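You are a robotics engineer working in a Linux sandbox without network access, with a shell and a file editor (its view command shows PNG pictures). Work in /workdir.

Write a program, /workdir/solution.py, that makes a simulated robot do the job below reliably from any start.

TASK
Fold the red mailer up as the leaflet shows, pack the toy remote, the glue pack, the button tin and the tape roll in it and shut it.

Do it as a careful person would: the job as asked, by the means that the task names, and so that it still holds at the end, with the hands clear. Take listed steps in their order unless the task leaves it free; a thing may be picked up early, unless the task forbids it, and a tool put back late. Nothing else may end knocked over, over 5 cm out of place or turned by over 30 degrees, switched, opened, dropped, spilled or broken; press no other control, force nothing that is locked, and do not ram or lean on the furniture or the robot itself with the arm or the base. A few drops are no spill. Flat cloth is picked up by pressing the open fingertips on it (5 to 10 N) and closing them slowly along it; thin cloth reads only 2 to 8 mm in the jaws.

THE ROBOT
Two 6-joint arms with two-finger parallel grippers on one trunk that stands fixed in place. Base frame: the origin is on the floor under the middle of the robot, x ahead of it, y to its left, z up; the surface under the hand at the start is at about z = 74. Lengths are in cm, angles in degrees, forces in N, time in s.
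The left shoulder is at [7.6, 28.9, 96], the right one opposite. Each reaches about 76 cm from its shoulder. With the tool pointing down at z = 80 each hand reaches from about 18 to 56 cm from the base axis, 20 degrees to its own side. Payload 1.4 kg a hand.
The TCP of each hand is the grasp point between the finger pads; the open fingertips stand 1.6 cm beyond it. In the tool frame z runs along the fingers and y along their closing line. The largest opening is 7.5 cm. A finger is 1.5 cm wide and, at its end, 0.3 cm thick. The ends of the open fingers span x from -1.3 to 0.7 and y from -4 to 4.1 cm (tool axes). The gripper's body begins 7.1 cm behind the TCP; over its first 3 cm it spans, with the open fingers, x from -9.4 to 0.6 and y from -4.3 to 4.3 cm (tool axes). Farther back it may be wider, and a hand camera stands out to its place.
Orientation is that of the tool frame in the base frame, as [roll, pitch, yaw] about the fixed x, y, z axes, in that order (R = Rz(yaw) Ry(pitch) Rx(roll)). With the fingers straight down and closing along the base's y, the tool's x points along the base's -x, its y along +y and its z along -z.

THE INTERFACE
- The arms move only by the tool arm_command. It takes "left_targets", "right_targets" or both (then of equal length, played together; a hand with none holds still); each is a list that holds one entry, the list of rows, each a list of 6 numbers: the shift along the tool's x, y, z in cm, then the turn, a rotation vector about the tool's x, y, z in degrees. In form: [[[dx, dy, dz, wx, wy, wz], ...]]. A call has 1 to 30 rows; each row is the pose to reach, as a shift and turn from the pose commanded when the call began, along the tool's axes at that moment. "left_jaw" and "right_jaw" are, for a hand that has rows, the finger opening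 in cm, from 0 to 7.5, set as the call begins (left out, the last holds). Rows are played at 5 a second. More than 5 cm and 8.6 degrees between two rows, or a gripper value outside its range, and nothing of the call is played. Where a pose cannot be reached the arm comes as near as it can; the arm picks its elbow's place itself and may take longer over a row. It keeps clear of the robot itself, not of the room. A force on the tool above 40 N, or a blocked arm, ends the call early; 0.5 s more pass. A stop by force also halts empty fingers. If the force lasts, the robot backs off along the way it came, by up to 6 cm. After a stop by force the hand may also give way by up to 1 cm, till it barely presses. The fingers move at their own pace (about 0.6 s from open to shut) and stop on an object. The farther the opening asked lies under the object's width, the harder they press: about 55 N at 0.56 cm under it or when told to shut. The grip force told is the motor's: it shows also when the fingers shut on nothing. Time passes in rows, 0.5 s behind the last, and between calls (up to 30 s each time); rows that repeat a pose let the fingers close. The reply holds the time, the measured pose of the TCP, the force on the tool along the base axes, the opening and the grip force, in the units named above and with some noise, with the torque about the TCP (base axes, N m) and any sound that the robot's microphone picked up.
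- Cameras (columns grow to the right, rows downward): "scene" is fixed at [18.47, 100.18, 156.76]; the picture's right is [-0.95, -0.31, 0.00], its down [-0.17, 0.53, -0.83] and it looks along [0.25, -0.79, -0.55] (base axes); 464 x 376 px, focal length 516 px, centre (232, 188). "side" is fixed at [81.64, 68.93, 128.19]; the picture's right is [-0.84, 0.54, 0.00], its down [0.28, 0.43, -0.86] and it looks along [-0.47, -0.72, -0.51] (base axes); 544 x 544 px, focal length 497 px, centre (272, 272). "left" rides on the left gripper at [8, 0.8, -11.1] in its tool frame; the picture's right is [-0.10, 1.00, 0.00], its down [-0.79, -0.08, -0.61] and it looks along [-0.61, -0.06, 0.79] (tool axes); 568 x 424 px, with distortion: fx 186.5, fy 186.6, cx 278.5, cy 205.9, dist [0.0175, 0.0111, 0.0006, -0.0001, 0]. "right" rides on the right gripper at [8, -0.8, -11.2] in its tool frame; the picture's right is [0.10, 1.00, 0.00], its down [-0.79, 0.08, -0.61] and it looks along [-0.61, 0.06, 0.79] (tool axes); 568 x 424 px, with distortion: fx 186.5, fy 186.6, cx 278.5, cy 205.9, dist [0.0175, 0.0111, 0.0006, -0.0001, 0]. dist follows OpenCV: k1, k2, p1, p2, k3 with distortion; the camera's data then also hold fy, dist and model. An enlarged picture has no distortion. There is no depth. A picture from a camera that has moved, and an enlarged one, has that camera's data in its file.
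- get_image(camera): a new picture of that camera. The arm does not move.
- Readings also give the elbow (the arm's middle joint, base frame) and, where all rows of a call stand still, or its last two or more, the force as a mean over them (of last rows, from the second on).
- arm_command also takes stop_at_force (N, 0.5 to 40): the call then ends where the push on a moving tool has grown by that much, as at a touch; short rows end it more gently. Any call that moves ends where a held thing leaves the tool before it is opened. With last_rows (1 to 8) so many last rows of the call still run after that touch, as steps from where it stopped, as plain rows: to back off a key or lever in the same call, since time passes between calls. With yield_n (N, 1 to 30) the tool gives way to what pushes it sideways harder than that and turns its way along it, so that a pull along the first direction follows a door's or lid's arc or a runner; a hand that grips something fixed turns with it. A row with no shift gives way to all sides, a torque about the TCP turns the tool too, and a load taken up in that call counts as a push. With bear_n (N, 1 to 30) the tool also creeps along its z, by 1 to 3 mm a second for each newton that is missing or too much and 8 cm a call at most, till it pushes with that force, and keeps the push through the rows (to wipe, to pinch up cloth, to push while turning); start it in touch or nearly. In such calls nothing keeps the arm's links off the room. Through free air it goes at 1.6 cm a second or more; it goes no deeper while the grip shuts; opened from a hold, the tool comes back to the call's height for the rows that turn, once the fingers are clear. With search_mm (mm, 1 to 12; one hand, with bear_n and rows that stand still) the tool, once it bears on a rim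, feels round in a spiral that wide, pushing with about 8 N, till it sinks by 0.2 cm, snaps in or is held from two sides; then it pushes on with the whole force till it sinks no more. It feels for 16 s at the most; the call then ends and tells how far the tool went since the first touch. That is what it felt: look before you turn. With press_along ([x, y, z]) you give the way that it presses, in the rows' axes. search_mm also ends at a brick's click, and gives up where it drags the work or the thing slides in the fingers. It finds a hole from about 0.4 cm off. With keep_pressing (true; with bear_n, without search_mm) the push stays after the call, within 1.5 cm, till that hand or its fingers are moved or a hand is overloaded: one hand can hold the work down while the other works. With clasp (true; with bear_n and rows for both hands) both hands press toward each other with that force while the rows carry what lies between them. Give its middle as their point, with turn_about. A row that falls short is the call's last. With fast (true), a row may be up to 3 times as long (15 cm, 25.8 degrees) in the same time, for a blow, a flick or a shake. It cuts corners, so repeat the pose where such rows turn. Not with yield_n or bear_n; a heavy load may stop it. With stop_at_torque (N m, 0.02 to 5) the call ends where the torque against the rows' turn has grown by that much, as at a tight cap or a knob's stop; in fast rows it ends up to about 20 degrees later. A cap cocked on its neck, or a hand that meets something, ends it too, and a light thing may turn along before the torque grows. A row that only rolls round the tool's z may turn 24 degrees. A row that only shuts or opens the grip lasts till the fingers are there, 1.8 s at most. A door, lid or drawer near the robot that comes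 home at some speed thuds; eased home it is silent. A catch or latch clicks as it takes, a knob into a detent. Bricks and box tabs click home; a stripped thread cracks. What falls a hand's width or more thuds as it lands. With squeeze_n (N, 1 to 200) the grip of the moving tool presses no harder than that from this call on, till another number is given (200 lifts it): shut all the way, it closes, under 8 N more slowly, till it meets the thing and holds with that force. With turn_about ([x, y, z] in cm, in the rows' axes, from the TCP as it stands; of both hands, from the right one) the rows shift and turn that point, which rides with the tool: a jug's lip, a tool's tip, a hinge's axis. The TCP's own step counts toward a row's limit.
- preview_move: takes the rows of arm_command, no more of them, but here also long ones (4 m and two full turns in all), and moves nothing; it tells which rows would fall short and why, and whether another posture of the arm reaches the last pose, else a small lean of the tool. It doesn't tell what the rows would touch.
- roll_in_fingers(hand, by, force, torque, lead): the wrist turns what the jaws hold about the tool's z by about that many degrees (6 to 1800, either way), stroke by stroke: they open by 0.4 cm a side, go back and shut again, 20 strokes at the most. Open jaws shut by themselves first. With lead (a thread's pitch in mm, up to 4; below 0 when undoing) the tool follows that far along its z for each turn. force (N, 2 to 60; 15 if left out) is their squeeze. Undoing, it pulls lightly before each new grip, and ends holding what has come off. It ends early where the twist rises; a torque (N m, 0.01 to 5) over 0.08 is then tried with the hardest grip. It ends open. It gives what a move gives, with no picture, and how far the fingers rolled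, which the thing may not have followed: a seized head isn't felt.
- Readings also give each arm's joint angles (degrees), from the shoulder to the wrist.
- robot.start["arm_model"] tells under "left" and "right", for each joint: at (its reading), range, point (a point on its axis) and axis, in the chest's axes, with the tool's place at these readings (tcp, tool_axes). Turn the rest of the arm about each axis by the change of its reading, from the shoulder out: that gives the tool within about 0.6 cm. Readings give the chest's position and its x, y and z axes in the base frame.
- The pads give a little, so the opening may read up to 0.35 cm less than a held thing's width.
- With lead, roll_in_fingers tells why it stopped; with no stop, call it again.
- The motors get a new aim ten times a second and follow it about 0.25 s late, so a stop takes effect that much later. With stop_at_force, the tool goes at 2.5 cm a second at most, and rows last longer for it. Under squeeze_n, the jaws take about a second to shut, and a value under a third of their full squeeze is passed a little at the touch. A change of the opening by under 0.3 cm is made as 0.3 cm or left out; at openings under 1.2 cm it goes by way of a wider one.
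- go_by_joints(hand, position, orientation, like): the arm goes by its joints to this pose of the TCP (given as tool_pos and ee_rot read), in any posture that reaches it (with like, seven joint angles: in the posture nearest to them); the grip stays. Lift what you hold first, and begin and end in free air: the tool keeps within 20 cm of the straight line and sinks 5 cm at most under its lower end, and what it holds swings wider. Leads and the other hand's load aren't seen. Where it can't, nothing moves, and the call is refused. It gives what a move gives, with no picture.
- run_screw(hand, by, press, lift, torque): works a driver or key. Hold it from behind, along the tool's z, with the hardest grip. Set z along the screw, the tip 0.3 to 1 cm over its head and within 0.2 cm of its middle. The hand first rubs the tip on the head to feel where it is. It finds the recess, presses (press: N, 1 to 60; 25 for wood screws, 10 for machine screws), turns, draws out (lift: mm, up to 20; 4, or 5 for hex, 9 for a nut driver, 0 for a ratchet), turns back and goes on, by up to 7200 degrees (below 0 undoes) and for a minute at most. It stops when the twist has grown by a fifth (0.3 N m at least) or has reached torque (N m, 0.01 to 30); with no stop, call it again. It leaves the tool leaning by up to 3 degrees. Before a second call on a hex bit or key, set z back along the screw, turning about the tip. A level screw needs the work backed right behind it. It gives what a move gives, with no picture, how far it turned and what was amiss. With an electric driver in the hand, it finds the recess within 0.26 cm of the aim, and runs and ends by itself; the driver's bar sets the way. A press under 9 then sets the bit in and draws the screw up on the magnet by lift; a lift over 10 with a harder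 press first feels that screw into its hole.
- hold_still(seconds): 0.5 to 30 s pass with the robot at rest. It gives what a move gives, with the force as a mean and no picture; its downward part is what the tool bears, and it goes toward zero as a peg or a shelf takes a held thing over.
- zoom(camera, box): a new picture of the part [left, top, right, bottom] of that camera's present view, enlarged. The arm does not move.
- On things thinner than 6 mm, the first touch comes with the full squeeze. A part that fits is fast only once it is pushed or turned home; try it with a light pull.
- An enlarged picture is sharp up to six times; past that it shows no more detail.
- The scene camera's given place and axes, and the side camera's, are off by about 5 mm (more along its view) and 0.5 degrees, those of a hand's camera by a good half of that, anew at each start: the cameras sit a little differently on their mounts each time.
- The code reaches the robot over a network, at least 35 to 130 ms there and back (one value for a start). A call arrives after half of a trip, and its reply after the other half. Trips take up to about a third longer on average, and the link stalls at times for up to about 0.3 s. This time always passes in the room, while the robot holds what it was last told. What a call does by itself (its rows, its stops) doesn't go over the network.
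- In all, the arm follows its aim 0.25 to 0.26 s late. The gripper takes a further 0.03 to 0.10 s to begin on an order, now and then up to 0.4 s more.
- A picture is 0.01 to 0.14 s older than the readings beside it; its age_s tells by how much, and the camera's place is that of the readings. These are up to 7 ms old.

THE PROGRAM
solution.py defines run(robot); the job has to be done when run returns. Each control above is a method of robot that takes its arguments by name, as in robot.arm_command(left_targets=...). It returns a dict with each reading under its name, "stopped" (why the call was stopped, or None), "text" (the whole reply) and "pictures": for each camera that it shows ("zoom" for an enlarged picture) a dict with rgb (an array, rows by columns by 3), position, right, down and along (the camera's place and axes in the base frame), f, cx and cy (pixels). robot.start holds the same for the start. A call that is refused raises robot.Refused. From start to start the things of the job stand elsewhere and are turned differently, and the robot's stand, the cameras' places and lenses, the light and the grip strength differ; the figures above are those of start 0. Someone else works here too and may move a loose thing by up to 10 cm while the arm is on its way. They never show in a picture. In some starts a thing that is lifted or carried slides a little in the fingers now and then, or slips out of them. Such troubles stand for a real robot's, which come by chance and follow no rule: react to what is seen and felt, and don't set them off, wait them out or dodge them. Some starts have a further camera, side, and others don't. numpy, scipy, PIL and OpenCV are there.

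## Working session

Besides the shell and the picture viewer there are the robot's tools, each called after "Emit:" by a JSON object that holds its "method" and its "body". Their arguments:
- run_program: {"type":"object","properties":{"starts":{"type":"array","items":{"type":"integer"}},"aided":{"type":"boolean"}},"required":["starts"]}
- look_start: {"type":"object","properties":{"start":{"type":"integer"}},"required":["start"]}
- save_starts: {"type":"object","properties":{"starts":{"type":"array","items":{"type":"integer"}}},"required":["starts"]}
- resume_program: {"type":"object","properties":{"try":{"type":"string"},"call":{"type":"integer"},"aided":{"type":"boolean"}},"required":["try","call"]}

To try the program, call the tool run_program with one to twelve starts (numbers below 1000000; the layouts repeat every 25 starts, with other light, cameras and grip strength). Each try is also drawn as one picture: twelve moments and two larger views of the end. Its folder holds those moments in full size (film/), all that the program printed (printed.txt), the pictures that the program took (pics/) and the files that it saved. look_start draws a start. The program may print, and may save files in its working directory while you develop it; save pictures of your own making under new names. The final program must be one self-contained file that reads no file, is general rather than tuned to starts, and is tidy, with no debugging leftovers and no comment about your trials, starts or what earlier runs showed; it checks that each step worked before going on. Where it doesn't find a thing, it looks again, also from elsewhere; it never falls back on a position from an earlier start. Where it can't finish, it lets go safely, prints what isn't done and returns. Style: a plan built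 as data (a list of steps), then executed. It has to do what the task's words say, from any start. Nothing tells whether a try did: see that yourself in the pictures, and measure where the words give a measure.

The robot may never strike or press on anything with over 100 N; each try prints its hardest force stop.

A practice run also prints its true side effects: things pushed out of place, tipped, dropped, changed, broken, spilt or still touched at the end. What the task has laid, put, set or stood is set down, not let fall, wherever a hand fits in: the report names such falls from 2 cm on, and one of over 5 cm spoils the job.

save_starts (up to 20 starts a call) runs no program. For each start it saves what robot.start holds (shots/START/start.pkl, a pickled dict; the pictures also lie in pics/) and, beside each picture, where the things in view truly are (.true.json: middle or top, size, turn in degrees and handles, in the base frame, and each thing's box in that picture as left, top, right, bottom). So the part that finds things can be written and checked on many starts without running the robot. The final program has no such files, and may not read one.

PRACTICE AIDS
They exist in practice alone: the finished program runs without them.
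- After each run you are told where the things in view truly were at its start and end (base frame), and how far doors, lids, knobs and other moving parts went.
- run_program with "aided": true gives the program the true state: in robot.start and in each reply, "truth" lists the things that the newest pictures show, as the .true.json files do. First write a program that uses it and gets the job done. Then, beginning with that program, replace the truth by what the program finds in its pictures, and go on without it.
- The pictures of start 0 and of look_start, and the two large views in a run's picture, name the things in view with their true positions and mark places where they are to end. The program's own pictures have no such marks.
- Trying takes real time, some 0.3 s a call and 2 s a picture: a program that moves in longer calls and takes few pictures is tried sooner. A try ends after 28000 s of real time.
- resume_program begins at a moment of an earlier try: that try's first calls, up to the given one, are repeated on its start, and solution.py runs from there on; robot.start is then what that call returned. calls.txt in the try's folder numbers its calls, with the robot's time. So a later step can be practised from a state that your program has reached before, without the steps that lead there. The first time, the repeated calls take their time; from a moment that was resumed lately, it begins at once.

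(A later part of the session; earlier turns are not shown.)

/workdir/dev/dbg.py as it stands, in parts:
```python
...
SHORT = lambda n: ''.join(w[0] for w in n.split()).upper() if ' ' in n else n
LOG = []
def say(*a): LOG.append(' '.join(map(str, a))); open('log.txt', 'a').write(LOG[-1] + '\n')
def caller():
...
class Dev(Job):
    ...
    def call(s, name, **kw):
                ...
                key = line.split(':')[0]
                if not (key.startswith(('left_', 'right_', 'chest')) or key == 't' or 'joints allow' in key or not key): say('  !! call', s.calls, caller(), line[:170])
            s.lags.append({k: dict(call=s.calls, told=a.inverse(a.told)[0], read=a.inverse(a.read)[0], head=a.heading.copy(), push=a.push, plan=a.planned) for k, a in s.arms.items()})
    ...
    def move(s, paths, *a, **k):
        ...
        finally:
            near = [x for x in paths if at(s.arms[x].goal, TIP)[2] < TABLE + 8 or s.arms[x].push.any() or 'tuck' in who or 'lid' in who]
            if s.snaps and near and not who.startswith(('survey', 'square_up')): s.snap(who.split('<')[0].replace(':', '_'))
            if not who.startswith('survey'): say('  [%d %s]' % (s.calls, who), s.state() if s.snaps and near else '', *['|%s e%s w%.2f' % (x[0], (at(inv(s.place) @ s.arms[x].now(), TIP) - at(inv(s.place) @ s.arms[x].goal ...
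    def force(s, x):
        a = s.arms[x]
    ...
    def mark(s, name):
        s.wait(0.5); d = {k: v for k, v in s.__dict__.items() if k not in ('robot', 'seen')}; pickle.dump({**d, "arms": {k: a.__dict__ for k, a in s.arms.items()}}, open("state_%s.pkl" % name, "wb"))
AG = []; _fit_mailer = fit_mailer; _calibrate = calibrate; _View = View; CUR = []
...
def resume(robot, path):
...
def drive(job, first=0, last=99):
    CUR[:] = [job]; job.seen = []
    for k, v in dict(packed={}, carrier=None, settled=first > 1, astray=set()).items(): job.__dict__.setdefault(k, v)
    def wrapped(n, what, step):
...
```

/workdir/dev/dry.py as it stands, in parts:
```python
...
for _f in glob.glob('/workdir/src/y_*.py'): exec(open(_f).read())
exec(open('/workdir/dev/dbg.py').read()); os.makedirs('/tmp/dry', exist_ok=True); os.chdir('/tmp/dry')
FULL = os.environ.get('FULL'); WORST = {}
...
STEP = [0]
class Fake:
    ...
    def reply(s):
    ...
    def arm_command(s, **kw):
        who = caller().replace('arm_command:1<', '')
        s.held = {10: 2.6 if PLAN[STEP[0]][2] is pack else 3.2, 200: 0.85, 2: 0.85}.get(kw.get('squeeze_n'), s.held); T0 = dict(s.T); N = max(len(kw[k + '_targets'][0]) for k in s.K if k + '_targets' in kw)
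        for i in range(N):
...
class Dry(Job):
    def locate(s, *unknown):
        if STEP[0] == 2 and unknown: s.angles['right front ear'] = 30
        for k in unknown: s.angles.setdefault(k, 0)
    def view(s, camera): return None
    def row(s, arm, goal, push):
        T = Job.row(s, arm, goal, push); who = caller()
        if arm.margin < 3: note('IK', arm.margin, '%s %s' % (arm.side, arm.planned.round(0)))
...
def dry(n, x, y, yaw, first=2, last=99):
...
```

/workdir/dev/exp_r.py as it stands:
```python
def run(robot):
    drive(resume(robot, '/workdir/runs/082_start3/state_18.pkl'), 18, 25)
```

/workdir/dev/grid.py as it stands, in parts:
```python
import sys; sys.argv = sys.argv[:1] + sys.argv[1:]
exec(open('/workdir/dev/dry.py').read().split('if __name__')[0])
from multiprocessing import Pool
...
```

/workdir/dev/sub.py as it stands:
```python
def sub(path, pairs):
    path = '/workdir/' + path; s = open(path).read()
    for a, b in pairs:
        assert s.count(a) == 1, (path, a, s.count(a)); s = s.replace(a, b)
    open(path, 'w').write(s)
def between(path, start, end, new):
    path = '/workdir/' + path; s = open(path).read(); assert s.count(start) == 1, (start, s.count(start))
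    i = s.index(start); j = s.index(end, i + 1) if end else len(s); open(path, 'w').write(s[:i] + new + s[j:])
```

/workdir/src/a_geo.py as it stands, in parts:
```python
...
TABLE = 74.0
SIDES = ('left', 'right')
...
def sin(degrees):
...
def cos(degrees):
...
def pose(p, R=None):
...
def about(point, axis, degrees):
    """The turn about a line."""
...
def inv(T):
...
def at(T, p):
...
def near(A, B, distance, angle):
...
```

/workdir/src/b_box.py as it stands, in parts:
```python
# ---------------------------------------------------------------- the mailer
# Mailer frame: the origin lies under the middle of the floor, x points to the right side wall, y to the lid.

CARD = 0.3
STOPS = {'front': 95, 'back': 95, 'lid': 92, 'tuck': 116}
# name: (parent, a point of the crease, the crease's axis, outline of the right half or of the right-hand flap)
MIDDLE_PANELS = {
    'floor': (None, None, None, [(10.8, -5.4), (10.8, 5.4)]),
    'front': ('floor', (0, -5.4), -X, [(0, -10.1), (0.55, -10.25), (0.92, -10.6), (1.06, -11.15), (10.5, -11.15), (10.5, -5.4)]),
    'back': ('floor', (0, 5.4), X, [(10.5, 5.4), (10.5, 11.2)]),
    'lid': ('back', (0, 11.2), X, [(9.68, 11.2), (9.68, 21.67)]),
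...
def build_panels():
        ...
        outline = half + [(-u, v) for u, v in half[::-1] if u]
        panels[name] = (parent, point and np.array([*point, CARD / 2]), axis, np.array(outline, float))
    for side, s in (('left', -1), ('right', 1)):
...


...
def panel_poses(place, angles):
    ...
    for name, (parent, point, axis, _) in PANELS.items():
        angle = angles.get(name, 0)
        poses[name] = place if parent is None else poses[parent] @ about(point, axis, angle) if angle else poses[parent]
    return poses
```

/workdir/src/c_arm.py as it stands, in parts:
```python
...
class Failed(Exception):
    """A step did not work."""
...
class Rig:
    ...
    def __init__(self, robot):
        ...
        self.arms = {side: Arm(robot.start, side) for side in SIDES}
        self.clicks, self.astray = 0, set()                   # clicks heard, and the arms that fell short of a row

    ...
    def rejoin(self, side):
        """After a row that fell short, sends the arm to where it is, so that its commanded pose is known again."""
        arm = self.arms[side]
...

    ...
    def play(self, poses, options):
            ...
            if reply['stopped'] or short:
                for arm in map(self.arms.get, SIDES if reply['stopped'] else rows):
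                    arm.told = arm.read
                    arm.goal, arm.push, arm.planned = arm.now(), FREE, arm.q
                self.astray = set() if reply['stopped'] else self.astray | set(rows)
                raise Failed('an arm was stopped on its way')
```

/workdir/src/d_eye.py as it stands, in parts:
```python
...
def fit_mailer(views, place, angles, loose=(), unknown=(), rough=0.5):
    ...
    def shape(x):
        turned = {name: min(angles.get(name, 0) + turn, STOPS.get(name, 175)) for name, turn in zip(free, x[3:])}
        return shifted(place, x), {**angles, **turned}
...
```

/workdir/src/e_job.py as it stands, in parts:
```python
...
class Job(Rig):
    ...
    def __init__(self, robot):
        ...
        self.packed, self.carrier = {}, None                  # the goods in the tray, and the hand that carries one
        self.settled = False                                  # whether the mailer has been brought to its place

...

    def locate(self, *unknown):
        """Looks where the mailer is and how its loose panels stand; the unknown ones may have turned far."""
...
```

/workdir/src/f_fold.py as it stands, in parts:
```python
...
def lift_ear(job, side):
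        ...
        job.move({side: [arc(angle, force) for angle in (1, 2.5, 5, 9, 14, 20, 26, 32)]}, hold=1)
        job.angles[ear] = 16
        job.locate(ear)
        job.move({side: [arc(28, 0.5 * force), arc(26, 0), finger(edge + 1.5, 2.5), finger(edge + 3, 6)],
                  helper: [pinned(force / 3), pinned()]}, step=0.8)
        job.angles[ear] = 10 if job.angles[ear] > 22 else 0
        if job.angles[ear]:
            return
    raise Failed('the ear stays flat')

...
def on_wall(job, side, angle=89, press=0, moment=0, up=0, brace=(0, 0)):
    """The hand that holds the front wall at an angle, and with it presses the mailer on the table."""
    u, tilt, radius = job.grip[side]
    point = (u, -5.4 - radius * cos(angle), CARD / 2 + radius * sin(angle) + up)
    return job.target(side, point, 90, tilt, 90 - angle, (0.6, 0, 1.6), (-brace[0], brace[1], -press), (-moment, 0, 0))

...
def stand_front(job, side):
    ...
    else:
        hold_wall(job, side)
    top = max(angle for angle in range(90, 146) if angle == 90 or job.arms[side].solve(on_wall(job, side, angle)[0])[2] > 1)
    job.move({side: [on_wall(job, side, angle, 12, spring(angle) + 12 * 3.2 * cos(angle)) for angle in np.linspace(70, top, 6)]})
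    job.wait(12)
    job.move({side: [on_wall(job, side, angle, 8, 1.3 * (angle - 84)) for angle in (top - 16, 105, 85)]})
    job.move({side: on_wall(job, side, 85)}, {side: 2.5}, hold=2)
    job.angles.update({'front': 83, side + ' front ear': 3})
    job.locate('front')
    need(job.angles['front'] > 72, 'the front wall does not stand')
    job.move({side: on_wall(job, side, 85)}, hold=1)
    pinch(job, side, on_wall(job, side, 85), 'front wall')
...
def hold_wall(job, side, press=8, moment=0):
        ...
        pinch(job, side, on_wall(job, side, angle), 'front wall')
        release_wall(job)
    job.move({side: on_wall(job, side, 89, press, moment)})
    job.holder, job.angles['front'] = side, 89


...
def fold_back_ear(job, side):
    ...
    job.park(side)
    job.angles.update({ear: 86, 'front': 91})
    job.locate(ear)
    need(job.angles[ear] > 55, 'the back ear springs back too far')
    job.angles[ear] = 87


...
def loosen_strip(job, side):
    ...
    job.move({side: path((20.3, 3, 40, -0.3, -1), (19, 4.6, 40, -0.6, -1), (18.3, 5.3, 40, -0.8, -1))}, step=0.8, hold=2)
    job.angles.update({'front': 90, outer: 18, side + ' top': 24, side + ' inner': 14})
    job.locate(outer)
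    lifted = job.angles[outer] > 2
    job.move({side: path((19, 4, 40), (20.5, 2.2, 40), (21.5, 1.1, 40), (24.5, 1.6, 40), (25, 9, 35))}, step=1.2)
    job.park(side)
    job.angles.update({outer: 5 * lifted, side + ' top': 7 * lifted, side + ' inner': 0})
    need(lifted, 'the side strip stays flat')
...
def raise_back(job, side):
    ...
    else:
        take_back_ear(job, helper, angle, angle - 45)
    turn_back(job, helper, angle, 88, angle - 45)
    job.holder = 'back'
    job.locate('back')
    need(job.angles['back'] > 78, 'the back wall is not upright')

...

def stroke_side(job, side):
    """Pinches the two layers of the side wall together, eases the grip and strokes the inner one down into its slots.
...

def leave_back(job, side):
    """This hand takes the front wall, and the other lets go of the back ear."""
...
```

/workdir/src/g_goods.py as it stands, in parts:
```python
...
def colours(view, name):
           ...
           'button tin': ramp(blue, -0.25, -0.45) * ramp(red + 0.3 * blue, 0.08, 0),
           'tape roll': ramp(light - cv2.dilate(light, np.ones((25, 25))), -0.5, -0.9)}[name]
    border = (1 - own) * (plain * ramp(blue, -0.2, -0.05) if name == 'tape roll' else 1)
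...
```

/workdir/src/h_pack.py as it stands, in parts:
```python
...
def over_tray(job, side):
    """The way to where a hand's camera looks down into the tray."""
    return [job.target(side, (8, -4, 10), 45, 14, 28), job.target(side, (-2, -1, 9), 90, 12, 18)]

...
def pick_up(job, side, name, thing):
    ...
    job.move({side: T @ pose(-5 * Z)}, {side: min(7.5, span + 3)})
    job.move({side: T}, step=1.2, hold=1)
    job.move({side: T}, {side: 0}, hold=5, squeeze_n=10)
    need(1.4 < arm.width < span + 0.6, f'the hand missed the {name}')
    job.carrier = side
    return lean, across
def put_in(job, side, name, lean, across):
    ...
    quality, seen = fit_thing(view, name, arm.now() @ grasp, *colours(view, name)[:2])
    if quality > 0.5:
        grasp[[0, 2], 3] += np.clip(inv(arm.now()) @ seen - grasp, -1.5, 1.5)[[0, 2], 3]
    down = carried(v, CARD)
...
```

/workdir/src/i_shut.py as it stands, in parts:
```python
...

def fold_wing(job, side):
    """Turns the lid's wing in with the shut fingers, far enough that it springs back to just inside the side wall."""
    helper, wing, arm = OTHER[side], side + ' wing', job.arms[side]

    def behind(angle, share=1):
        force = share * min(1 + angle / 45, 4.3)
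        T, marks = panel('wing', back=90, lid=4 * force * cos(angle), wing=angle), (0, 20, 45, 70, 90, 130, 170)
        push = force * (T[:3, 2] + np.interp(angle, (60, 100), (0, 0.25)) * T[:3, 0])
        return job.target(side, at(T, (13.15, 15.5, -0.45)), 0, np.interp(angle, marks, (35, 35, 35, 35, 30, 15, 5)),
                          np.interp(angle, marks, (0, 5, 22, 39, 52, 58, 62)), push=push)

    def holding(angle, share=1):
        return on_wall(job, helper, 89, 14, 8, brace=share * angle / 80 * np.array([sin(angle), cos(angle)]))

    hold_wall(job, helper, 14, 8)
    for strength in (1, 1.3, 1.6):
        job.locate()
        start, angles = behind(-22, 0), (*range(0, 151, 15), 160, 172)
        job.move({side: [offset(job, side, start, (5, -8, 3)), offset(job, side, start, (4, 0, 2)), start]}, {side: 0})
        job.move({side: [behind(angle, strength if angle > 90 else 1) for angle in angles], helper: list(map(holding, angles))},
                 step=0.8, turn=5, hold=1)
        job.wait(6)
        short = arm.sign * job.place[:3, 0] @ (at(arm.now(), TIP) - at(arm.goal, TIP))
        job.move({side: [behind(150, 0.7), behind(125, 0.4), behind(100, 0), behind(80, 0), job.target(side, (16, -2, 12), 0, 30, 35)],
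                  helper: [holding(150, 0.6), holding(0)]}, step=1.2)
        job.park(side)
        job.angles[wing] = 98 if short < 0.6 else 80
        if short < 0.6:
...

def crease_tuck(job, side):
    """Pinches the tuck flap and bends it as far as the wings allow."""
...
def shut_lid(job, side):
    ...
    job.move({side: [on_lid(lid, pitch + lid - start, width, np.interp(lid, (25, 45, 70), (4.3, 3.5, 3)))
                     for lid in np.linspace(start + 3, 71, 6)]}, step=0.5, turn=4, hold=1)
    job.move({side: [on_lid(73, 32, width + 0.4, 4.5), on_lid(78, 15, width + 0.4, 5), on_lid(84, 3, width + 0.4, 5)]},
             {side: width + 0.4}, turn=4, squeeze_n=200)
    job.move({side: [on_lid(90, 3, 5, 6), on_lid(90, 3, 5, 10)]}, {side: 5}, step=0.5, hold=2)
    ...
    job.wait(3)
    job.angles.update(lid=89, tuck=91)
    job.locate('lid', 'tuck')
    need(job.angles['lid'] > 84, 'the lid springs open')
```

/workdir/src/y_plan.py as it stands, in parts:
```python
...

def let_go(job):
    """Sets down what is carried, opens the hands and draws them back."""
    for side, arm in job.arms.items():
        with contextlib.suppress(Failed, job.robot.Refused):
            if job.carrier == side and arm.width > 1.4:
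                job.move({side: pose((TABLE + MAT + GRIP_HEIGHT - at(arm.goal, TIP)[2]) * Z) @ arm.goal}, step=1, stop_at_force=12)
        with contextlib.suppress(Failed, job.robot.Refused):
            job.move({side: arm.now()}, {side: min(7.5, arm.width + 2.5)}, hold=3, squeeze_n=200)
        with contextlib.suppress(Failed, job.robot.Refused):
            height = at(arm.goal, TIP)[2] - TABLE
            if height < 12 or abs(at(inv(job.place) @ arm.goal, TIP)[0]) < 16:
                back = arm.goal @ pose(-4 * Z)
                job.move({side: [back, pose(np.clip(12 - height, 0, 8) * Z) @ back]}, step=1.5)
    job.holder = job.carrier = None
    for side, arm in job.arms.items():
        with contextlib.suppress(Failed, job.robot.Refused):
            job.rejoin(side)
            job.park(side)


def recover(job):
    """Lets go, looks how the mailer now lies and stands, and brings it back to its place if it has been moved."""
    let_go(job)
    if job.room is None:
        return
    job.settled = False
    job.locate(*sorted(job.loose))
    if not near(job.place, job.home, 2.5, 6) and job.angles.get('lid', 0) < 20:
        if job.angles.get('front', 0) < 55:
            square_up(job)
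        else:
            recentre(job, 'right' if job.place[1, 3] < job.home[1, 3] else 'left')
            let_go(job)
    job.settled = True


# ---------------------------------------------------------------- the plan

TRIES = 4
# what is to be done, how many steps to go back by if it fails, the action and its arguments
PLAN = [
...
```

View /tmp/m.png

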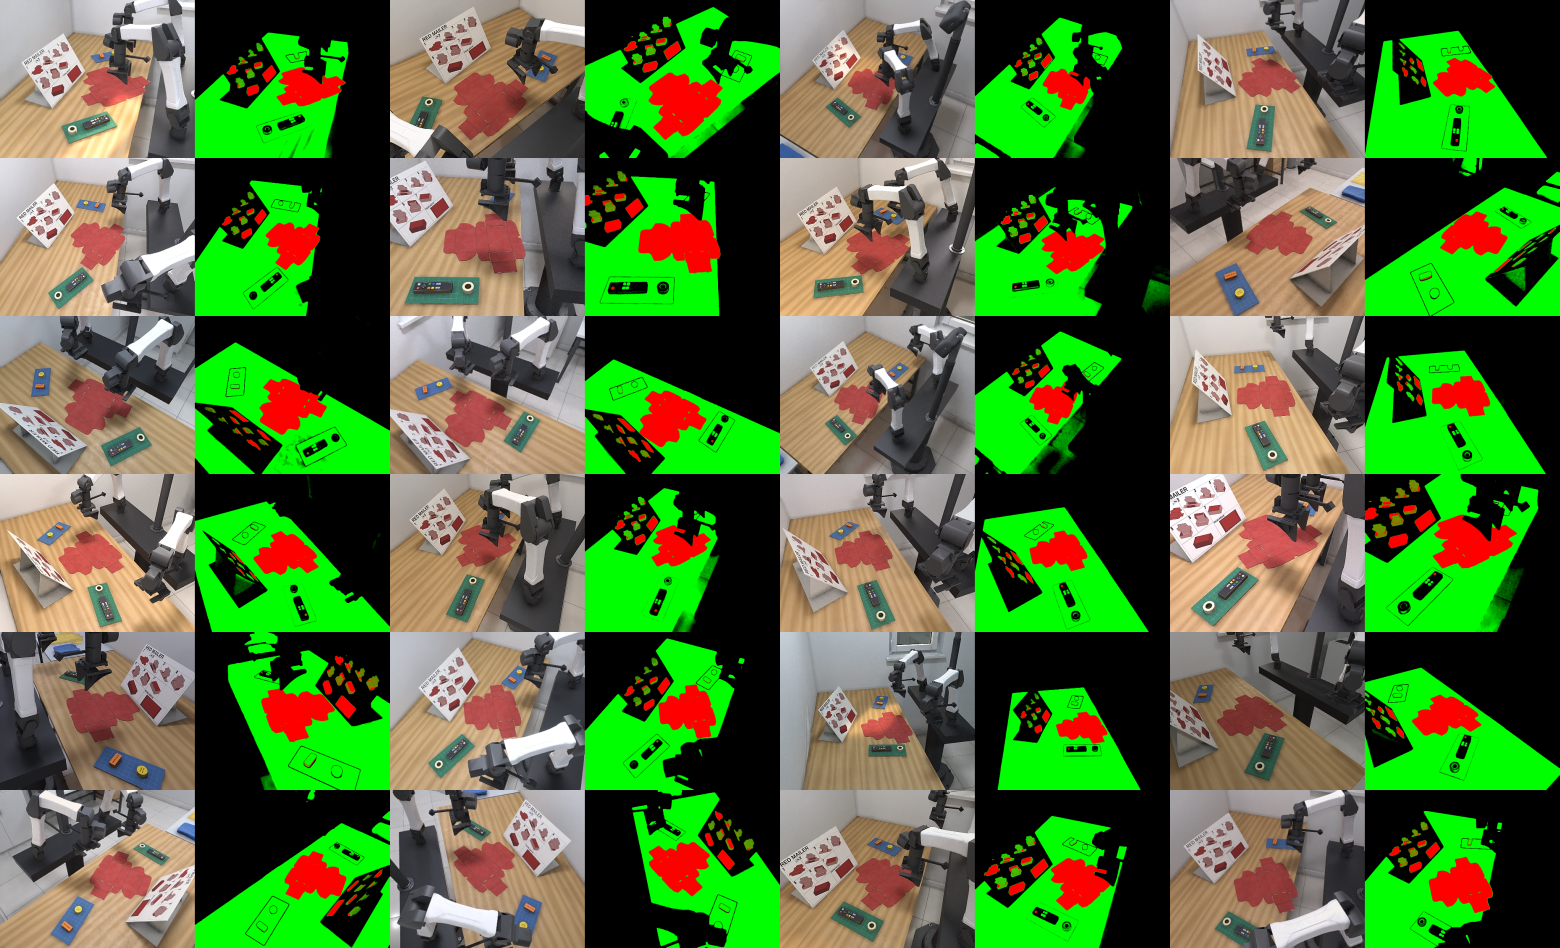

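```bash
cd /workdir; python3 - <<'EOF'
exec(open('/workdir/dev/sub.py').read())
sub('src/b_box.py', [("STOPS = {'front': 95, 'back': 95, 'lid': 92, 'tuck': 116}", "RANGES = {'floor': (0, 30), 'front': (-3, 95), 'back': (-3, 95), 'lid': (-45, 92), 'tuck': (-20, 116)}"),
 ("'floor': (None, None, None,", "'floor': (None, (0, 5.4), -X,"),
 ("point and np.array([*point, CARD / 2])", "np.array([*point, CARD / 2])"),
 ("""        angle = angles.get(name, 0)
        poses[name] = place if parent is None else poses[parent] @ about(point, axis, angle) if angle else poses[parent]
""", """        base, angle = poses.get(parent, place), angles.get(name, 0)
        poses[name] = base @ about(point, axis, angle) if angle else base
""")])
sub('src/d_eye.py', [("min(angles.get(name, 0) + turn, STOPS.get(name, 175))", "np.clip(angles.get(name, 0) + turn, *RANGES.get(name, (-20, 175)))")])
sub('src/c_arm.py', [("# clicks heard, and the arms that fell short of a row", "# clicks heard, and the arms whose last move was cut short"),
 ("After a row that fell short, sends", "After a move that was cut short, sends"),
 ("""                for arm in map(self.arms.get, SIDES if reply['stopped'] else rows):
                    arm.told = arm.read
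                    arm.goal, arm.push, arm.planned = arm.now(), FREE, arm.q
                self.astray = set() if reply['stopped'] else self.astray | set(rows)
""", """                for arm in map(self.arms.get, SIDES if reply['stopped'] else rows):
                    arm.told = arm.read
                    arm.goal, arm.push, arm.planned = arm.now(), FREE, arm.q
                    self.astray.add(arm.side)
""")])
between('src/e_job.py', "    def locate(self", "\n\n# ------", '''    def views(self):
        return [self.scene_view(), *map(self.view, SIDES)]

    def locate(self, *unknown):
        """Looks where the mailer is and how its loose panels stand; the unknown ones may have turned far."""
        self.loose |= set(unknown) & set(MIDDLE_PANELS) - {'floor'}
        views, fits = self.views(), []
        for rough in (0.5, 4):
            fits.append(fit_mailer(views, self.place, self.angles, sorted(self.loose), unknown, rough))
            place, angles, agreement = max(fits, key=lambda fit: fit[2])
            if agreement > 0.6:
                break
        need(agreement > 0.45, 'the mailer is not seen as expected')
        self.place, self.angles = place, angles
        need(not self.settled or near(place, self.home, 4.5, 12), 'the mailer has been moved')

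    def measure(self, name, bent):
        """The angle of a panel while the mailer is bent to about these angles."""
        return fit_mailer(self.views(), self.place, {**self.angles, **bent}, sorted(self.loose), [name])[1][name]

    def tell_apart(self, *shapes):
        """Looks which of these sets of angles the mailer has."""
        views = self.views()
        self.angles = max(({**self.angles, **shape} for shape in shapes),
                          key=lambda angles: sum(view.overlap(rim_points(self.place, angles, view.place[:3, 3])) for view in views))
''')
sub('src/e_job.py', [("""        self.settled = False    """, """        self.clicks_before = {}                               # the clicks heard before each side wall was begun
        self.settled = False    """)])
sub('src/f_fold.py', [
 ("""        job.angles[ear] = 16
        job.locate(ear)
""", """        lifted = job.measure(ear, {ear: 16}) > 22
"""), ("""        job.angles[ear] = 10 if job.angles[ear] > 22 else 0
        if job.angles[ear]:
            return
""", """        if lifted:
            job.angles[ear] = 10
            return
"""),
 ("""    u, tilt, radius = job.grip[side]
    point = (u, -5.4 - radius * cos(angle), CARD / 2 + radius * sin(angle) + up)
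    return job.target(side, point, 90, tilt, 90 - angle,""", """    (u, tilt, radius), tipped = job.grip[side], job.angles.get('floor', 0)
    point = at(panel('front', floor=tipped, front=angle), (u, -5.4 - radius, CARD / 2)) + up * Z
    return job.target(side, point, 90, tilt, 90 - angle - tipped,"""),
 ("""        release_wall(job)
    job.move({side: on_wall(job, side, 89, press, moment)})
""", """        release_wall(job)
    job.angles['floor'] = 0
    job.move({side: on_wall(job, side, 89, press, moment)})
"""),
 ("""    job.angles.update({ear: 86, 'front': 91})
    job.locate(ear)
    need(job.angles[ear] > 55, 'the back ear springs back too far')
    job.angles[ear] = 87
""", """    job.angles.update({ear: 87, 'front': 91})
    job.locate()
    need(job.measure(ear, {}) > 40, 'the back ear springs back too far')
"""),
 ("""    job.angles.update({'front': 90, outer: 18, side + ' top': 24, side + ' inner': 14})
    job.locate(outer)
    lifted = job.angles[outer] > 2
""", """    lifted = job.measure(outer, {'front': 90, outer: 18, side + ' top': 20, side + ' inner': 14}) > 2
"""), ("{outer: 5 * lifted, side + ' top': 7 * lifted, side + ' inner': 0}", "{outer: 8 * lifted, side + ' top': 4 * lifted}"),
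 ("""    else:
        take_back_ear(job, helper, angle, angle - 45)
    turn_back(job, helper, angle, 88, angle - 45)
    job.holder = 'back'
""", """    else:
        hold_wall(job, side)
        job.locate('back')
        angle = job.angles['back']
        take_back_ear(job, helper, angle, angle - 45)
        job.move({helper: on_back_ear(job, helper, angle, angle - 45, 8, 5)})
        release_wall(job)
    job.holder = 'back'
    turn_back(job, helper, angle, 88, angle - 45)
"""),
])
between('src/f_fold.py', "def stroke_side", "def leave_back(", '''def clicked(job, side):
    return job.clicks > job.clicks_before.setdefault(side, job.clicks)


def stroke_side(job, side):
    """Pinches the two layers of the side wall together and bears down; as the grip eases, it strokes the inner one into its slots.

    Returns how far out the wall was felt."""
    helper, arm = OTHER[side], job.arms[side]
    for ease in (0.08, 0.12, 0.05, 0.1):
        job.move({side: on_side(job, side, 2.6), helper: steadying(job, helper)}, {side: 0}, step=0.25, hold=8, squeeze_n=200)
        need(0.6 < arm.width < 1.3, 'the side wall does not close')
        u = arm.sign * at(inv(job.place) @ arm.now(), TIP)[0]
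        job.move({side: [on_side(job, side, 2.6, 0, u), on_side(job, side, 2.4, 14, u)]}, hold=1)
        job.move({side: [on_side(job, side, 1.3, 14, u), on_side(job, side, 1.3, 0, u)]}, {side: arm.width + ease}, step=0.15)
        if not clicked(job, side):
            job.move({side: on_side(job, side, 1.3, 0, u)}, {side: 2.4}, hold=3)
            job.move({side: on_side(job, side, 1.3, 0, u)}, {side: 0}, hold=8, squeeze_n=2)
        caught = clicked(job, side) or arm.width < 1.05
        job.move({side: on_side(job, side, 1.3, 0, u)}, {side: 3}, hold=2, squeeze_n=200)
        if caught:
            return u
    raise Failed('the tabs of the side wall do not catch')


def close_side(job, side):
    """Rolls the side wall in and presses it down until its tabs click into the floor."""
    closed, sprung = ({f'{side} {name}': angle for name, angle in shape.items()} for shape in (SIDE_WALL, SPRUNG_WALL))
    if job.holder != 'back':
        hold_wall(job, OTHER[side], 12, 8)
    for _ in range(3):
        if clicked(job, side):
            break
        if job.angles.get(side + ' outer', 0) > 30:
            job.tell_apart(closed, sprung)
            job.locate()
        if job.angles.get(side + ' outer', 0) < 80:
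            roll_strip(job, side)
        else:
            job.move({side: [on_side(job, side, 10, 0, 15), on_side(job, side, 8.5), on_side(job, side, 2.6)]}, {side: 3}, step=1.5)
        job.angles.update(sprung)
        felt = stroke_side(job, side)
        job.move({side: on_side(job, side, 8.5, 0, felt)}, step=2)
        for shift, force in ((-0.15, 12), (-0.1, 18)):
            if not clicked(job, side):
                job.move({side: on_side(job, side, 8.5, 0, felt + shift)}, {side: 0}, hold=2)
                job.move({side: [on_side(job, side, *row, felt + shift) for row in ((6.3, 0), (6.15, 4), (6.1, force))]}, step=0.7, hold=3)
                job.move({side: [on_side(job, side, z, 0, felt + shift) for z in (6.2, 9)]}, step=1)
        job.move({side: [job.target(side, (17, -3, 12), 0, 12, 25), job.parked(side)]})
    need(clicked(job, side), 'the tabs of the side wall did not click home')
    job.angles.update(closed, front=88, back=88)
    job.locate()


''')
sub('src/g_goods.py', [("ramp(light - cv2.dilate(light, np.ones((25, 25))), -0.5, -0.9)}[name]", "ramp(light - cv2.dilate(light, np.ones((25, 25))), -0.5, -0.9)}[name] * view.colour.any(2)")])
sub('src/h_pack.py', [("job.target(side, (8, -4, 10), 45, 14, 28), job.target(side, (-2, -1, 9), 90, 12, 18)", "job.target(side, (8, -4, 11), 45, 14, 28), job.target(side, (-0.5, -1.5, 11.5), 90, 8, 18)"),
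 ("""    job.move({side: T}, step=1.2, hold=1)
    job.move({side: T}, {side: 0}, hold=5, squeeze_n=10)
    need(1.4 < arm.width < span + 0.6,""", """    job.move({side: T}, step=1.2, hold=1)
    job.move({side: T}, hold=1)
    job.move({side: T}, {side: 0}, hold=10, squeeze_n=10)
    need(1.4 < arm.width < span + 1,"""),
 ("    if quality > 0.5:\n        grasp", "    if quality > 0.5 and name != 'tape roll':\n        grasp")])
between('src/i_shut.py', "def fold_wing", "def crease_tuck", '''def fold_wing(job, side):
    """Pushes the lid's wing in with the front finger while the other passes behind the lid, then pinches wing and lid together."""
    helper, wing, opening = OTHER[side], side + ' wing', 4.6

    def finger(u, v, *push):
        return job.target(side, (u, v, 12.2), 90, 66, 0, (0, opening / 2, 1.6), (*(push or (0, 0)), 0))

    def holding(*brace):
        return on_wall(job, helper, 89, 14, 8, brace=brace)

    hold_wall(job, helper, 14, 8)
    job.locate()
    job.move({side: [job.target(side, (23, 3, 14), 50, 45, 5), finger(19, 7.4), finger(13.3, 7.4)]}, {side: opening})
    job.angles[wing] = 50
    job.move({side: [finger(13.1, 5.3, 0, -1), finger(12.6, 3.6, -1, -1.4), finger(11.2, 2.3, -2.2, -1), finger(9.5, 2.2, -3.2, 0),
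                     finger(7.5, 2.5, -3.5, 0.5), finger(5.6, 2.9, -3, 0.5)],
              helper: [holding(0, 0), holding(0.7, 1), holding(1.5, 0.7), holding(2.5, 0)]}, step=0.7, hold=2)
    job.move({side: finger(5.8, 3), helper: holding(0, 0)}, {side: 0}, hold=12, squeeze_n=15)
    flattened = 0.45 < job.arms[side].width < 1.5
    job.wait(3)
    job.move({side: [finger(5.8, 3)] * 3 + [finger(15, 3)]}, {side: opening}, step=2, squeeze_n=200)
    job.move({side: [job.target(side, (22, 2, 14), 50, 45, 5), job.parked(side)]})
    need(flattened, 'the wing does not turn far enough')
    job.angles[wing] = 100


''')
sub('src/i_shut.py', [("""step=0.5, turn=4, hold=1)
""", """step=0.5, turn=4, hold=1)
    need(arm.width > width - 1, 'the lid slipped out of the pinch')
"""), ("""    job.angles.update(lid=89, tuck=91)
    job.locate('lid', 'tuck')
""", """    job.tell_apart(dict(lid=90, tuck=91), *(dict(lid=lid, tuck=70) for lid in (0, 25, 50)))
    job.locate('lid')
""")])
between('src/y_plan.py', "def let_go", "\n\n# ---------------------------------------------------------------- the plan", '''def let_go(job):
    """Sets down what is carried, opens the hands and draws them back."""
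    for side, arm in job.arms.items():
        with contextlib.suppress(Failed, job.robot.Refused):
            if job.carrier == side and arm.width > 1.4:
                job.move({side: pose((TABLE + MAT + GRIP_HEIGHT - at(arm.goal, TIP)[2]) * Z) @ arm.goal}, step=1, stop_at_force=12)
        with contextlib.suppress(Failed, job.robot.Refused):
            job.move({side: arm.now()}, {side: min(7.5, arm.width + 2.5)}, hold=3, squeeze_n=200)
        with contextlib.suppress(Failed, job.robot.Refused):
            out, _, height = abs(at(inv(job.place) @ arm.goal, TIP))
            if height < 9 or out < 16:
                back = arm.goal @ pose(-4 * Z)
                job.move({side: [back, pose(np.clip((12 if out < 26 else 3) - height, 0, 8) * Z) @ back]}, step=1.5)
    job.holder = job.carrier = None
    for side in SIDES:
        with contextlib.suppress(Failed, job.robot.Refused):
            job.park(side)
        with contextlib.suppress(Failed, job.robot.Refused):
            job.rejoin(side)


def recover(job):
    """Lets go, looks how the mailer now lies and stands, and brings it back to its place if it has been moved."""
    let_go(job)
    if job.room is None:
        return
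    job.settled = False
    if job.angles.get('back', 0) > 10 and not clicked(job, 'right'):
        job.tell_apart(dict(floor=0, back=82), dict(floor=14, back=46), dict(floor=18, back=18))
        job.locate('floor', 'back')
    else:
        job.locate(*sorted(job.loose))
    if not near(job.place, job.home, 2.5, 6) and job.angles.get('lid', 0) < 20:
        if job.angles.get('front', 0) < 55:
            square_up(job)
        else:
            recentre(job, 'right' if job.place[1, 3] < job.home[1, 3] else 'left')
            let_go(job)
    job.settled = True
''')
sub('dev/dbg.py', [("open(\"state_%s.pkl\" % name, \"wb\"))", "open(\"state_%s_%d.pkl\" % (name, s.calls), \"wb\"))"),
 ("or 'joints allow' in key or", "or 'joints allow' in key or 'stops so far' in key or"),
 ("dict(packed={}, carrier=None,", "dict(clicks_before={}, packed={}, carrier=None,"),
 ("""    def force(s, x):""", """        if FAULTS and who.startswith(FAULTS[0]):
            FAULTS.pop(0); s.astray |= set(paths); raise Failed('injected')
    def measure(s, name, bent):
        r = Job.measure(s, name, bent); say('  <%d measure %s %.0f true %.0f>' % (s.calls, name, r, s.ang.get(name, 0))); return r
    def tell_apart(s, *shapes):
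        Job.tell_apart(s, *shapes); say('  <%d tell_apart' % s.calls, {SHORT(k): (s.angles[k], round(s.ang.get(k, 0))) for k in shapes[0]})
    def force(s, x):"""), ("LOG = []\n", "LOG = []; FAULTS = []\n"),
 ("or 'tuck' in who or", "or 'wing' in who or 'tuck' in who or")])
sub('dev/dry.py', [("""        if STEP[0] == 2 and unknown: s.angles['right front ear'] = 30
        for k in unknown: s.angles.setdefault(k, 0)
""", """        for k in unknown: s.angles.setdefault(k, 0)
    def measure(s, *a): return 60
    def tell_apart(s, *shapes): s.angles.update(shapes[0])
"""), ("200: 0.85, 2: 0.85}", "200: 0.85, 2: 0.85, 15: 0.7}")])
EOF
cat > dev/rs.sh <<'EOF'
#!/bin/bash
# rs.sh run start saved-step [first [last]] : build a resume program, print the call to resume from; X=extra code, C=call
cd /workdir; f=$(ls runs/$1_start$2/state_$(printf %02d $3)${C:+_$C}*.pkl | head -1)
printf "%s\ndef run(robot):\n    drive(resume(robot, '/workdir/$f'), ${4:-$3}, ${5:-99})\n" "$X" > dev/exp_r.py; bash dev/mk.sh exp_r.py; echo $f; python3 -c "
import pickle; print('call', pickle.load(open('$f','rb'))['calls'])"
EOF
for p in "39 0 -91" "39.2 6 -92" "39.2 -6 -90" "42.5 0 -92" "37.5 3 -88"; do echo "-- $p"; FULL=1 python3 dev/dry.py 1 $p 18 23 | grep -E " 2[23] |over_tray|pack:" | head -12; done
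```

```text
-- 39 0 -91
BOX 22 fold_wing:12<dry:9<<module>:80 0.6 left f- left wing tip [-13.3   9.7  12.2]
BOX 22 fold_wing:14<dry:9<<module>:80 0.4 left body left wing tip [-5.6  5.2 12.2]
BOX 22 fold_wing:17<dry:9<<module>:80 0.0 left f- left wing tip [-5.8  5.3 12.2]
BOX 22 fold_wing:20<dry:9<<module>:80 0.0 left f+ lid tip [-5.8  5.3 12.2]
BOX 23 fold_wing:14<dry:9<<module>:80 0.4 right body right wing tip [ 5.6  5.2 12.2]
BOX 23 fold_wing:17<dry:9<<module>:80 0.0 right f+ right wing tip [ 5.8  5.3 12.2]
BOX 23 fold_wing:20<dry:9<<module>:80 0.0 right f+ lid tip [ 5.8  5.3 12.2]
-- 39.2 6 -92
BOX 21 carry:1<put_in:29<pack:8<dry:9<<module>:80 0.7 left motor tuck tip [-5.9 -1.9  1.3]
BOX 21 put_in:31<pack:8<dry:9<<module>:80 0.7 left motor tuck tip [-5.9 -1.9  1.3]
IK 22 fold_wing:12<dry:9<<module>:80 -3.8 left [ -12.   56.   61.   91.   27. -122.]
BOX 22 fold_wing:12<dry:9<<module>:80 0.6 left f- left wing tip [-13.3   9.7  12.2]
BOX 22 fold_wing:14<dry:9<<module>:80 0.4 left body left wing tip [-5.6  5.2 12.2]
BOX 22 fold_wing:17<dry:9<<module>:80 0.0 left f- left wing tip [-5.8  5.3 12.2]
BOX 22 fold_wing:20<dry:9<<module>:80 0.0 left f+ lid tip [-5.8  5.3 12.2]
BOX 23 fold_wing:14<dry:9<<module>:80 0.4 right body right wing tip [ 5.6  5.2 12.2]
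BOX 23 fold_wing:17<dry:9<<module>:80 0.0 right f+ right wing tip [ 5.8  5.3 12.2]
BOX 23 fold_wing:20<dry:9<<module>:80 0.0 right f+ lid tip [ 5.8  5.3 12.2]
-- 39.2 -6 -90
BOX 20 carry:1<put_in:29<pack:8<dry:9<<module>:80 0.8 right motor tuck tip [ 5.9 -1.9  1.7]
BOX 20 put_in:31<pack:8<dry:9<<module>:80 0.8 right motor tuck tip [ 5.9 -1.9  1.3]
BOX 22 fold_wing:12<dry:9<<module>:80 0.6 left f- left wing tip [-13.3   9.7  12.2]
BOX 22 fold_wing:14<dry:9<<module>:80 0.4 left body left wing tip [-5.6  5.2 12.2]
BOX 22 fold_wing:17<dry:9<<module>:80 0.0 left f- left wing tip [-5.8  5.3 12.2]
BOX 22 fold_wing:20<dry:9<<module>:80 0.0 left f+ lid tip [-5.8  5.3 12.2]
IK 23 fold_wing:12<dry:9<<module>:80 -1.5 right [ -13.   53.   67.   86.   27. -119.]
BOX 23 fold_wing:14<dry:9<<module>:80 0.4 right body right wing tip [ 5.6  5.2 12.2]
BOX 23 fold_wing:17<dry:9<<module>:80 0.0 right f+ right wing tip [ 5.8  5.3 12.2]
BOX 23 fold_wing:20<dry:9<<module>:80 0.0 right f+ lid tip [ 5.8  5.3 12.2]
-- 42.5 0 -92
BOX 22 fold_wing:12<dry:9<<module>:80 0.6 left f- left wing tip [-13.3   9.7  12.2]
BOX 22 fold_wing:14<dry:9<<module>:80 0.4 left body left wing tip [-5.6  5.2 12.2]
BOX 22 fold_wing:17<dry:9<<module>:80 0.0 left f- left wing tip [-5.8  5.3 12.2]
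BOX 22 fold_wing:20<dry:9<<module>:80 0.0 left f+ lid tip [-5.8  5.3 12.2]
BOX 23 fold_wing:14<dry:9<<module>:80 0.4 right body right wing tip [ 5.6  5.2 12.2]
BOX 23 fold_wing:17<dry:9<<module>:80 0.0 right f+ right wing tip [ 5.8  5.3 12.2]
BOX 23 fold_wing:20<dry:9<<module>:80 0.0 right f+ lid tip [ 5.8  5.3 12.2]
-- 37.5 3 -88
BOX 22 fold_wing:12<dry:9<<module>:80 0.6 left f- left wing tip [-13.3   9.7  12.2]
BOX 22 fold_wing:14<dry:9<<module>:80 0.4 left body left wing tip [-5.6  5.2 12.2]
BOX 22 fold_wing:17<dry:9<<module>:80 0.0 left f- left wing tip [-5.8  5.3 12.2]
BOX 22 fold_wing:20<dry:9<<module>:80 0.0 left f+ lid tip [-5.8  5.3 12.2]
BOX 23 fold_wing:14<dry:9<<module>:80 0.4 right body right wing tip [ 5.6  5.2 12.2]
BOX 23 fold_wing:17<dry:9<<module>:80 0.0 right f+ right wing tip [ 5.8  5.3 12.2]
BOX 23 fold_wing:20<dry:9<<module>:80 0.0 right f+ lid tip [ 5.8  5.3 12.2]
```

```bash
cd /workdir; python3 - <<'EOF'
exec(open('/workdir/dev/sub.py').read())
sub('src/i_shut.py', [("(u, v, 12.2), 90, 66, 0,", "(u, v, 12.2), 90, np.interp(u, (7, 13), (66, 52)), 0,"), ("job.target(side, (23, 3, 14), 50, 45, 5), finger(19, 7.4), finger(13.3, 7.4)", "job.target(side, (21, 3, 14), 50, 38, 8), finger(17.5, 7.4), finger(13.3, 7.4)"), ("job.target(side, (22, 2, 14), 50, 45, 5)", "job.target(side, (20, 1, 14), 50, 38, 8)")])
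EOF
for p in "39.2 6 -94" "39.2 -6 -88" "42.5 0 -92" "41 3.5 -94" "37.5 3 -88"; do echo "-- $p"; FULL=1 python3 dev/dry.py 1 $p 18 23 | grep -E " 2[23] |over_tray|pack:" | grep -v " f[+-] " | head -12; done; bash dev/rs.sh 093 5 22
```

```text
-- 39.2 6 -94
BOX 21 carry:1<put_in:29<pack:8<dry:9<<module>:80 0.6 left motor tuck tip [-5.9 -1.9  1.7]
BOX 21 put_in:31<pack:8<dry:9<<module>:80 0.6 left motor tuck tip [-5.9 -1.9  1.3]
BOX 21 put_in:32<pack:8<dry:9<<module>:80 0.8 left motor tuck tip [-5.9 -2.1  2.4]
BOX 22 fold_wing:14<dry:9<<module>:80 0.4 left body left wing tip [-5.6  5.2 12.2]
BOX 23 fold_wing:14<dry:9<<module>:80 0.4 right body right wing tip [ 5.6  5.2 12.2]
-- 39.2 -6 -88
BOX 20 carry:1<put_in:29<pack:8<dry:9<<module>:80 0.7 right motor tuck tip [ 5.9 -1.9  1.3]
BOX 20 put_in:31<pack:8<dry:9<<module>:80 0.7 right motor tuck tip [ 5.9 -1.9  1.3]
BOX 22 fold_wing:14<dry:9<<module>:80 0.4 left body left wing tip [-5.6  5.2 12.2]
BOX 23 fold_wing:14<dry:9<<module>:80 0.4 right body right wing tip [ 5.6  5.2 12.2]
-- 42.5 0 -92
BOX 22 fold_wing:14<dry:9<<module>:80 0.4 left body left wing tip [-5.6  5.2 12.2]
BOX 23 fold_wing:14<dry:9<<module>:80 0.4 right body right wing tip [ 5.6  5.2 12.2]
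-- 41 3.5 -94
BOX 21 carry:1<put_in:29<pack:8<dry:9<<module>:80 0.6 left motor tuck tip [-5.9 -1.9  1.3]
BOX 21 put_in:31<pack:8<dry:9<<module>:80 0.6 left motor tuck tip [-5.9 -1.9  1.3]
BOX 21 put_in:32<pack:8<dry:9<<module>:80 0.8 left motor tuck tip [-5.9 -2.1  2.4]
BOX 22 fold_wing:14<dry:9<<module>:80 0.4 left body left wing tip [-5.6  5.2 12.2]
BOX 23 fold_wing:14<dry:9<<module>:80 0.4 right body right wing tip [ 5.6  5.2 12.2]
-- 37.5 3 -88
BOX 22 fold_wing:14<dry:9<<module>:80 0.4 left body left wing tip [-5.6  5.2 12.2]
BOX 23 fold_wing:14<dry:9<<module>:80 0.4 right body right wing tip [ 5.6  5.2 12.2]
runs/093_start5/state_22.pkl
call 508
```

Emit:
{"method": "resume_program", "body": {"try": "093_start5", "call": 508, "aided": true}}

```text
start 5: the program ran to its end; ended at 877 s after 204 calls; force stops 0; side effects: none; picture: runs/094_start5/film.png
truly, at the start (base frame, cm): red mailer middle [36.1, 5.3, 74.1], turned -78.0 degrees; toy remote middle [58.0, 39.9, 75.7], turned 8.0 degrees; red mailer inside top [36.5, 5.4, 74.3], turned -78.0 degrees; glue pack middle [35.9, -40.2, 75.8], turned 152.0 degrees; button tin middle [39.5, -29.8, 75.8], turned 160.0 degrees; tape roll middle [45.1, 38.5, 75.7], turned 96.0 degrees; red mailer right front ear middle [30.7, -8.9, 74.1], turned to -0.0 degrees (shut 90.0, open 0.0); red mailer left wall top middle [32.6, 22.0, 74.1], turned to 0.0 degrees (shut 90.0, open 0.0); red mailer left outer wall middle [33.3, 18.8, 74.1], turned to -0.0 degrees (shut 90.0, open 0.0); red mailer right wall top middle [39.5, -11.3, 74.1], turned to 0.0 degrees (shut 90.0, open 0.0); red mailer left inner wall middle [32.0, 25.1, 74.1], turned to 0.0 degrees (shut 90.0, open 0.0); red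 mailer right inner wall middle [40.2, -14.4, 74.1], turned to 0.0 degrees (shut 90.0, open 0.0); red mailer right outer wall middle [38.9, -8.1, 74.1], turned to -0.0 degrees (shut 90.0, open 0.0); red mailer left back ear middle [41.5, 19.6, 74.1], turned to 0.0 degrees (shut 90.0, open 0.0); red mailer left front ear middle [25.5, 16.3, 74.1], turned to -0.0 degrees (shut 90.0, open 0.0); red mailer front wall middle [28.0, 3.7, 74.1], turned to -0.0 degrees (shut 90.0, open 0.0)
truly, at the end (base frame, cm): red mailer middle [38.5, 3.0, 74.1], turned -88.0 degrees; toy remote middle [41.6, 4.9, 75.2], turned -89.0 degrees; red mailer inside top [38.9, 3.0, 74.3], turned -88.0 degrees; glue pack middle [36.5, 3.6, 75.3], turned 92.0 degrees; button tin middle [37.7, -1.3, 75.3], turned 151.0 degrees; tape roll middle [36.7, 10.8, 75.2], turned 73.0 degrees; red mailer right lid wing middle [43.9, -8.7, 85.2], turned to 0.8 degrees (shut 90.0, open 0.0); red mailer right wall top middle [38.8, -7.5, 79.9], turned to 93.7 degrees (shut 90.0, open 0.0); red mailer left lid wing middle [43.2, 15.0, 85.2], turned to 1.2 degrees (shut 90.0, open 0.0); red mailer right outer wall middle [38.9, -7.8, 77.1], turned to 89.5 degrees (shut 90.0, open 0.0); red mailer right front ear middle [35.8, -7.6, 76.9], turned to 89.5 degrees (shut 90.0, open 0.0); red mailer right inner wall middle [38.8, -7.1, 77.1], turned to 85.6 degrees (shut 90.0, open 0.0); red mailer right back ear middle [41.8, -7.4, 76.9], turned to 89.5 degrees (shut 90.0, open 0.0); red mailer left wall top middle [38.2, 13.5, 80.0], turned to 81.6 degrees (shut 90.0, open 0.0); red mailer left outer wall middle [38.2, 13.9, 77.1], turned to 89.6 degrees (shut 90.0, open 0.0); red mailer left back ear middle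 [41.2, 13.6, 76.9], turned to 89.5 degrees (shut 90.0, open 0.0)
truly, parts that move: red mailer right front ear turns from 90 (shut) to 0 (open) degrees: -0 at the start, -22.4 to 151.5 on the way, 89.5 at the end; red mailer left wall top turns from 90 (shut) to 0 (open) degrees: 0 at the start, 0 to 99.2 on the way, 81.6 at the end; red mailer left outer wall turns from 90 (shut) to 0 (open) degrees: -0 at the start, -0 to 90.4 on the way, 89.6 at the end; red mailer right wall top turns from 90 (shut) to 0 (open) degrees: 0 at the start, 0 to 99.5 on the way, 93.7 at the end; red mailer left inner wall turns from 90 (shut) to 0 (open) degrees: 0 at the start, 0 to 108.3 on the way, 97.6 at the end; red mailer right inner wall turns from 90 (shut) to 0 (open) degrees: 0 at the start, 0 to 111.1 on the way, 85.6 at the end; red mailer right outer wall turns from 90 (shut) to 0 (open) degrees: -0 at the start, -0 to 90.5 on the way, 89.5 at the end; red mailer left back ear turns from 90 (shut) to 0 (open) degrees: 0 at the start, 0 to 164.4 on the way, 89.5 at the end
Trying to fold the left wing in: the wing does not turn far enough.
Trying to fold the left wing in: the wing does not turn far enough.
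Trying to fold the left wing in: the wing does not turn far enough.
Trying to fold the left wing in: the wing does not turn far enough.
not done: fold the left wing in t 877
```

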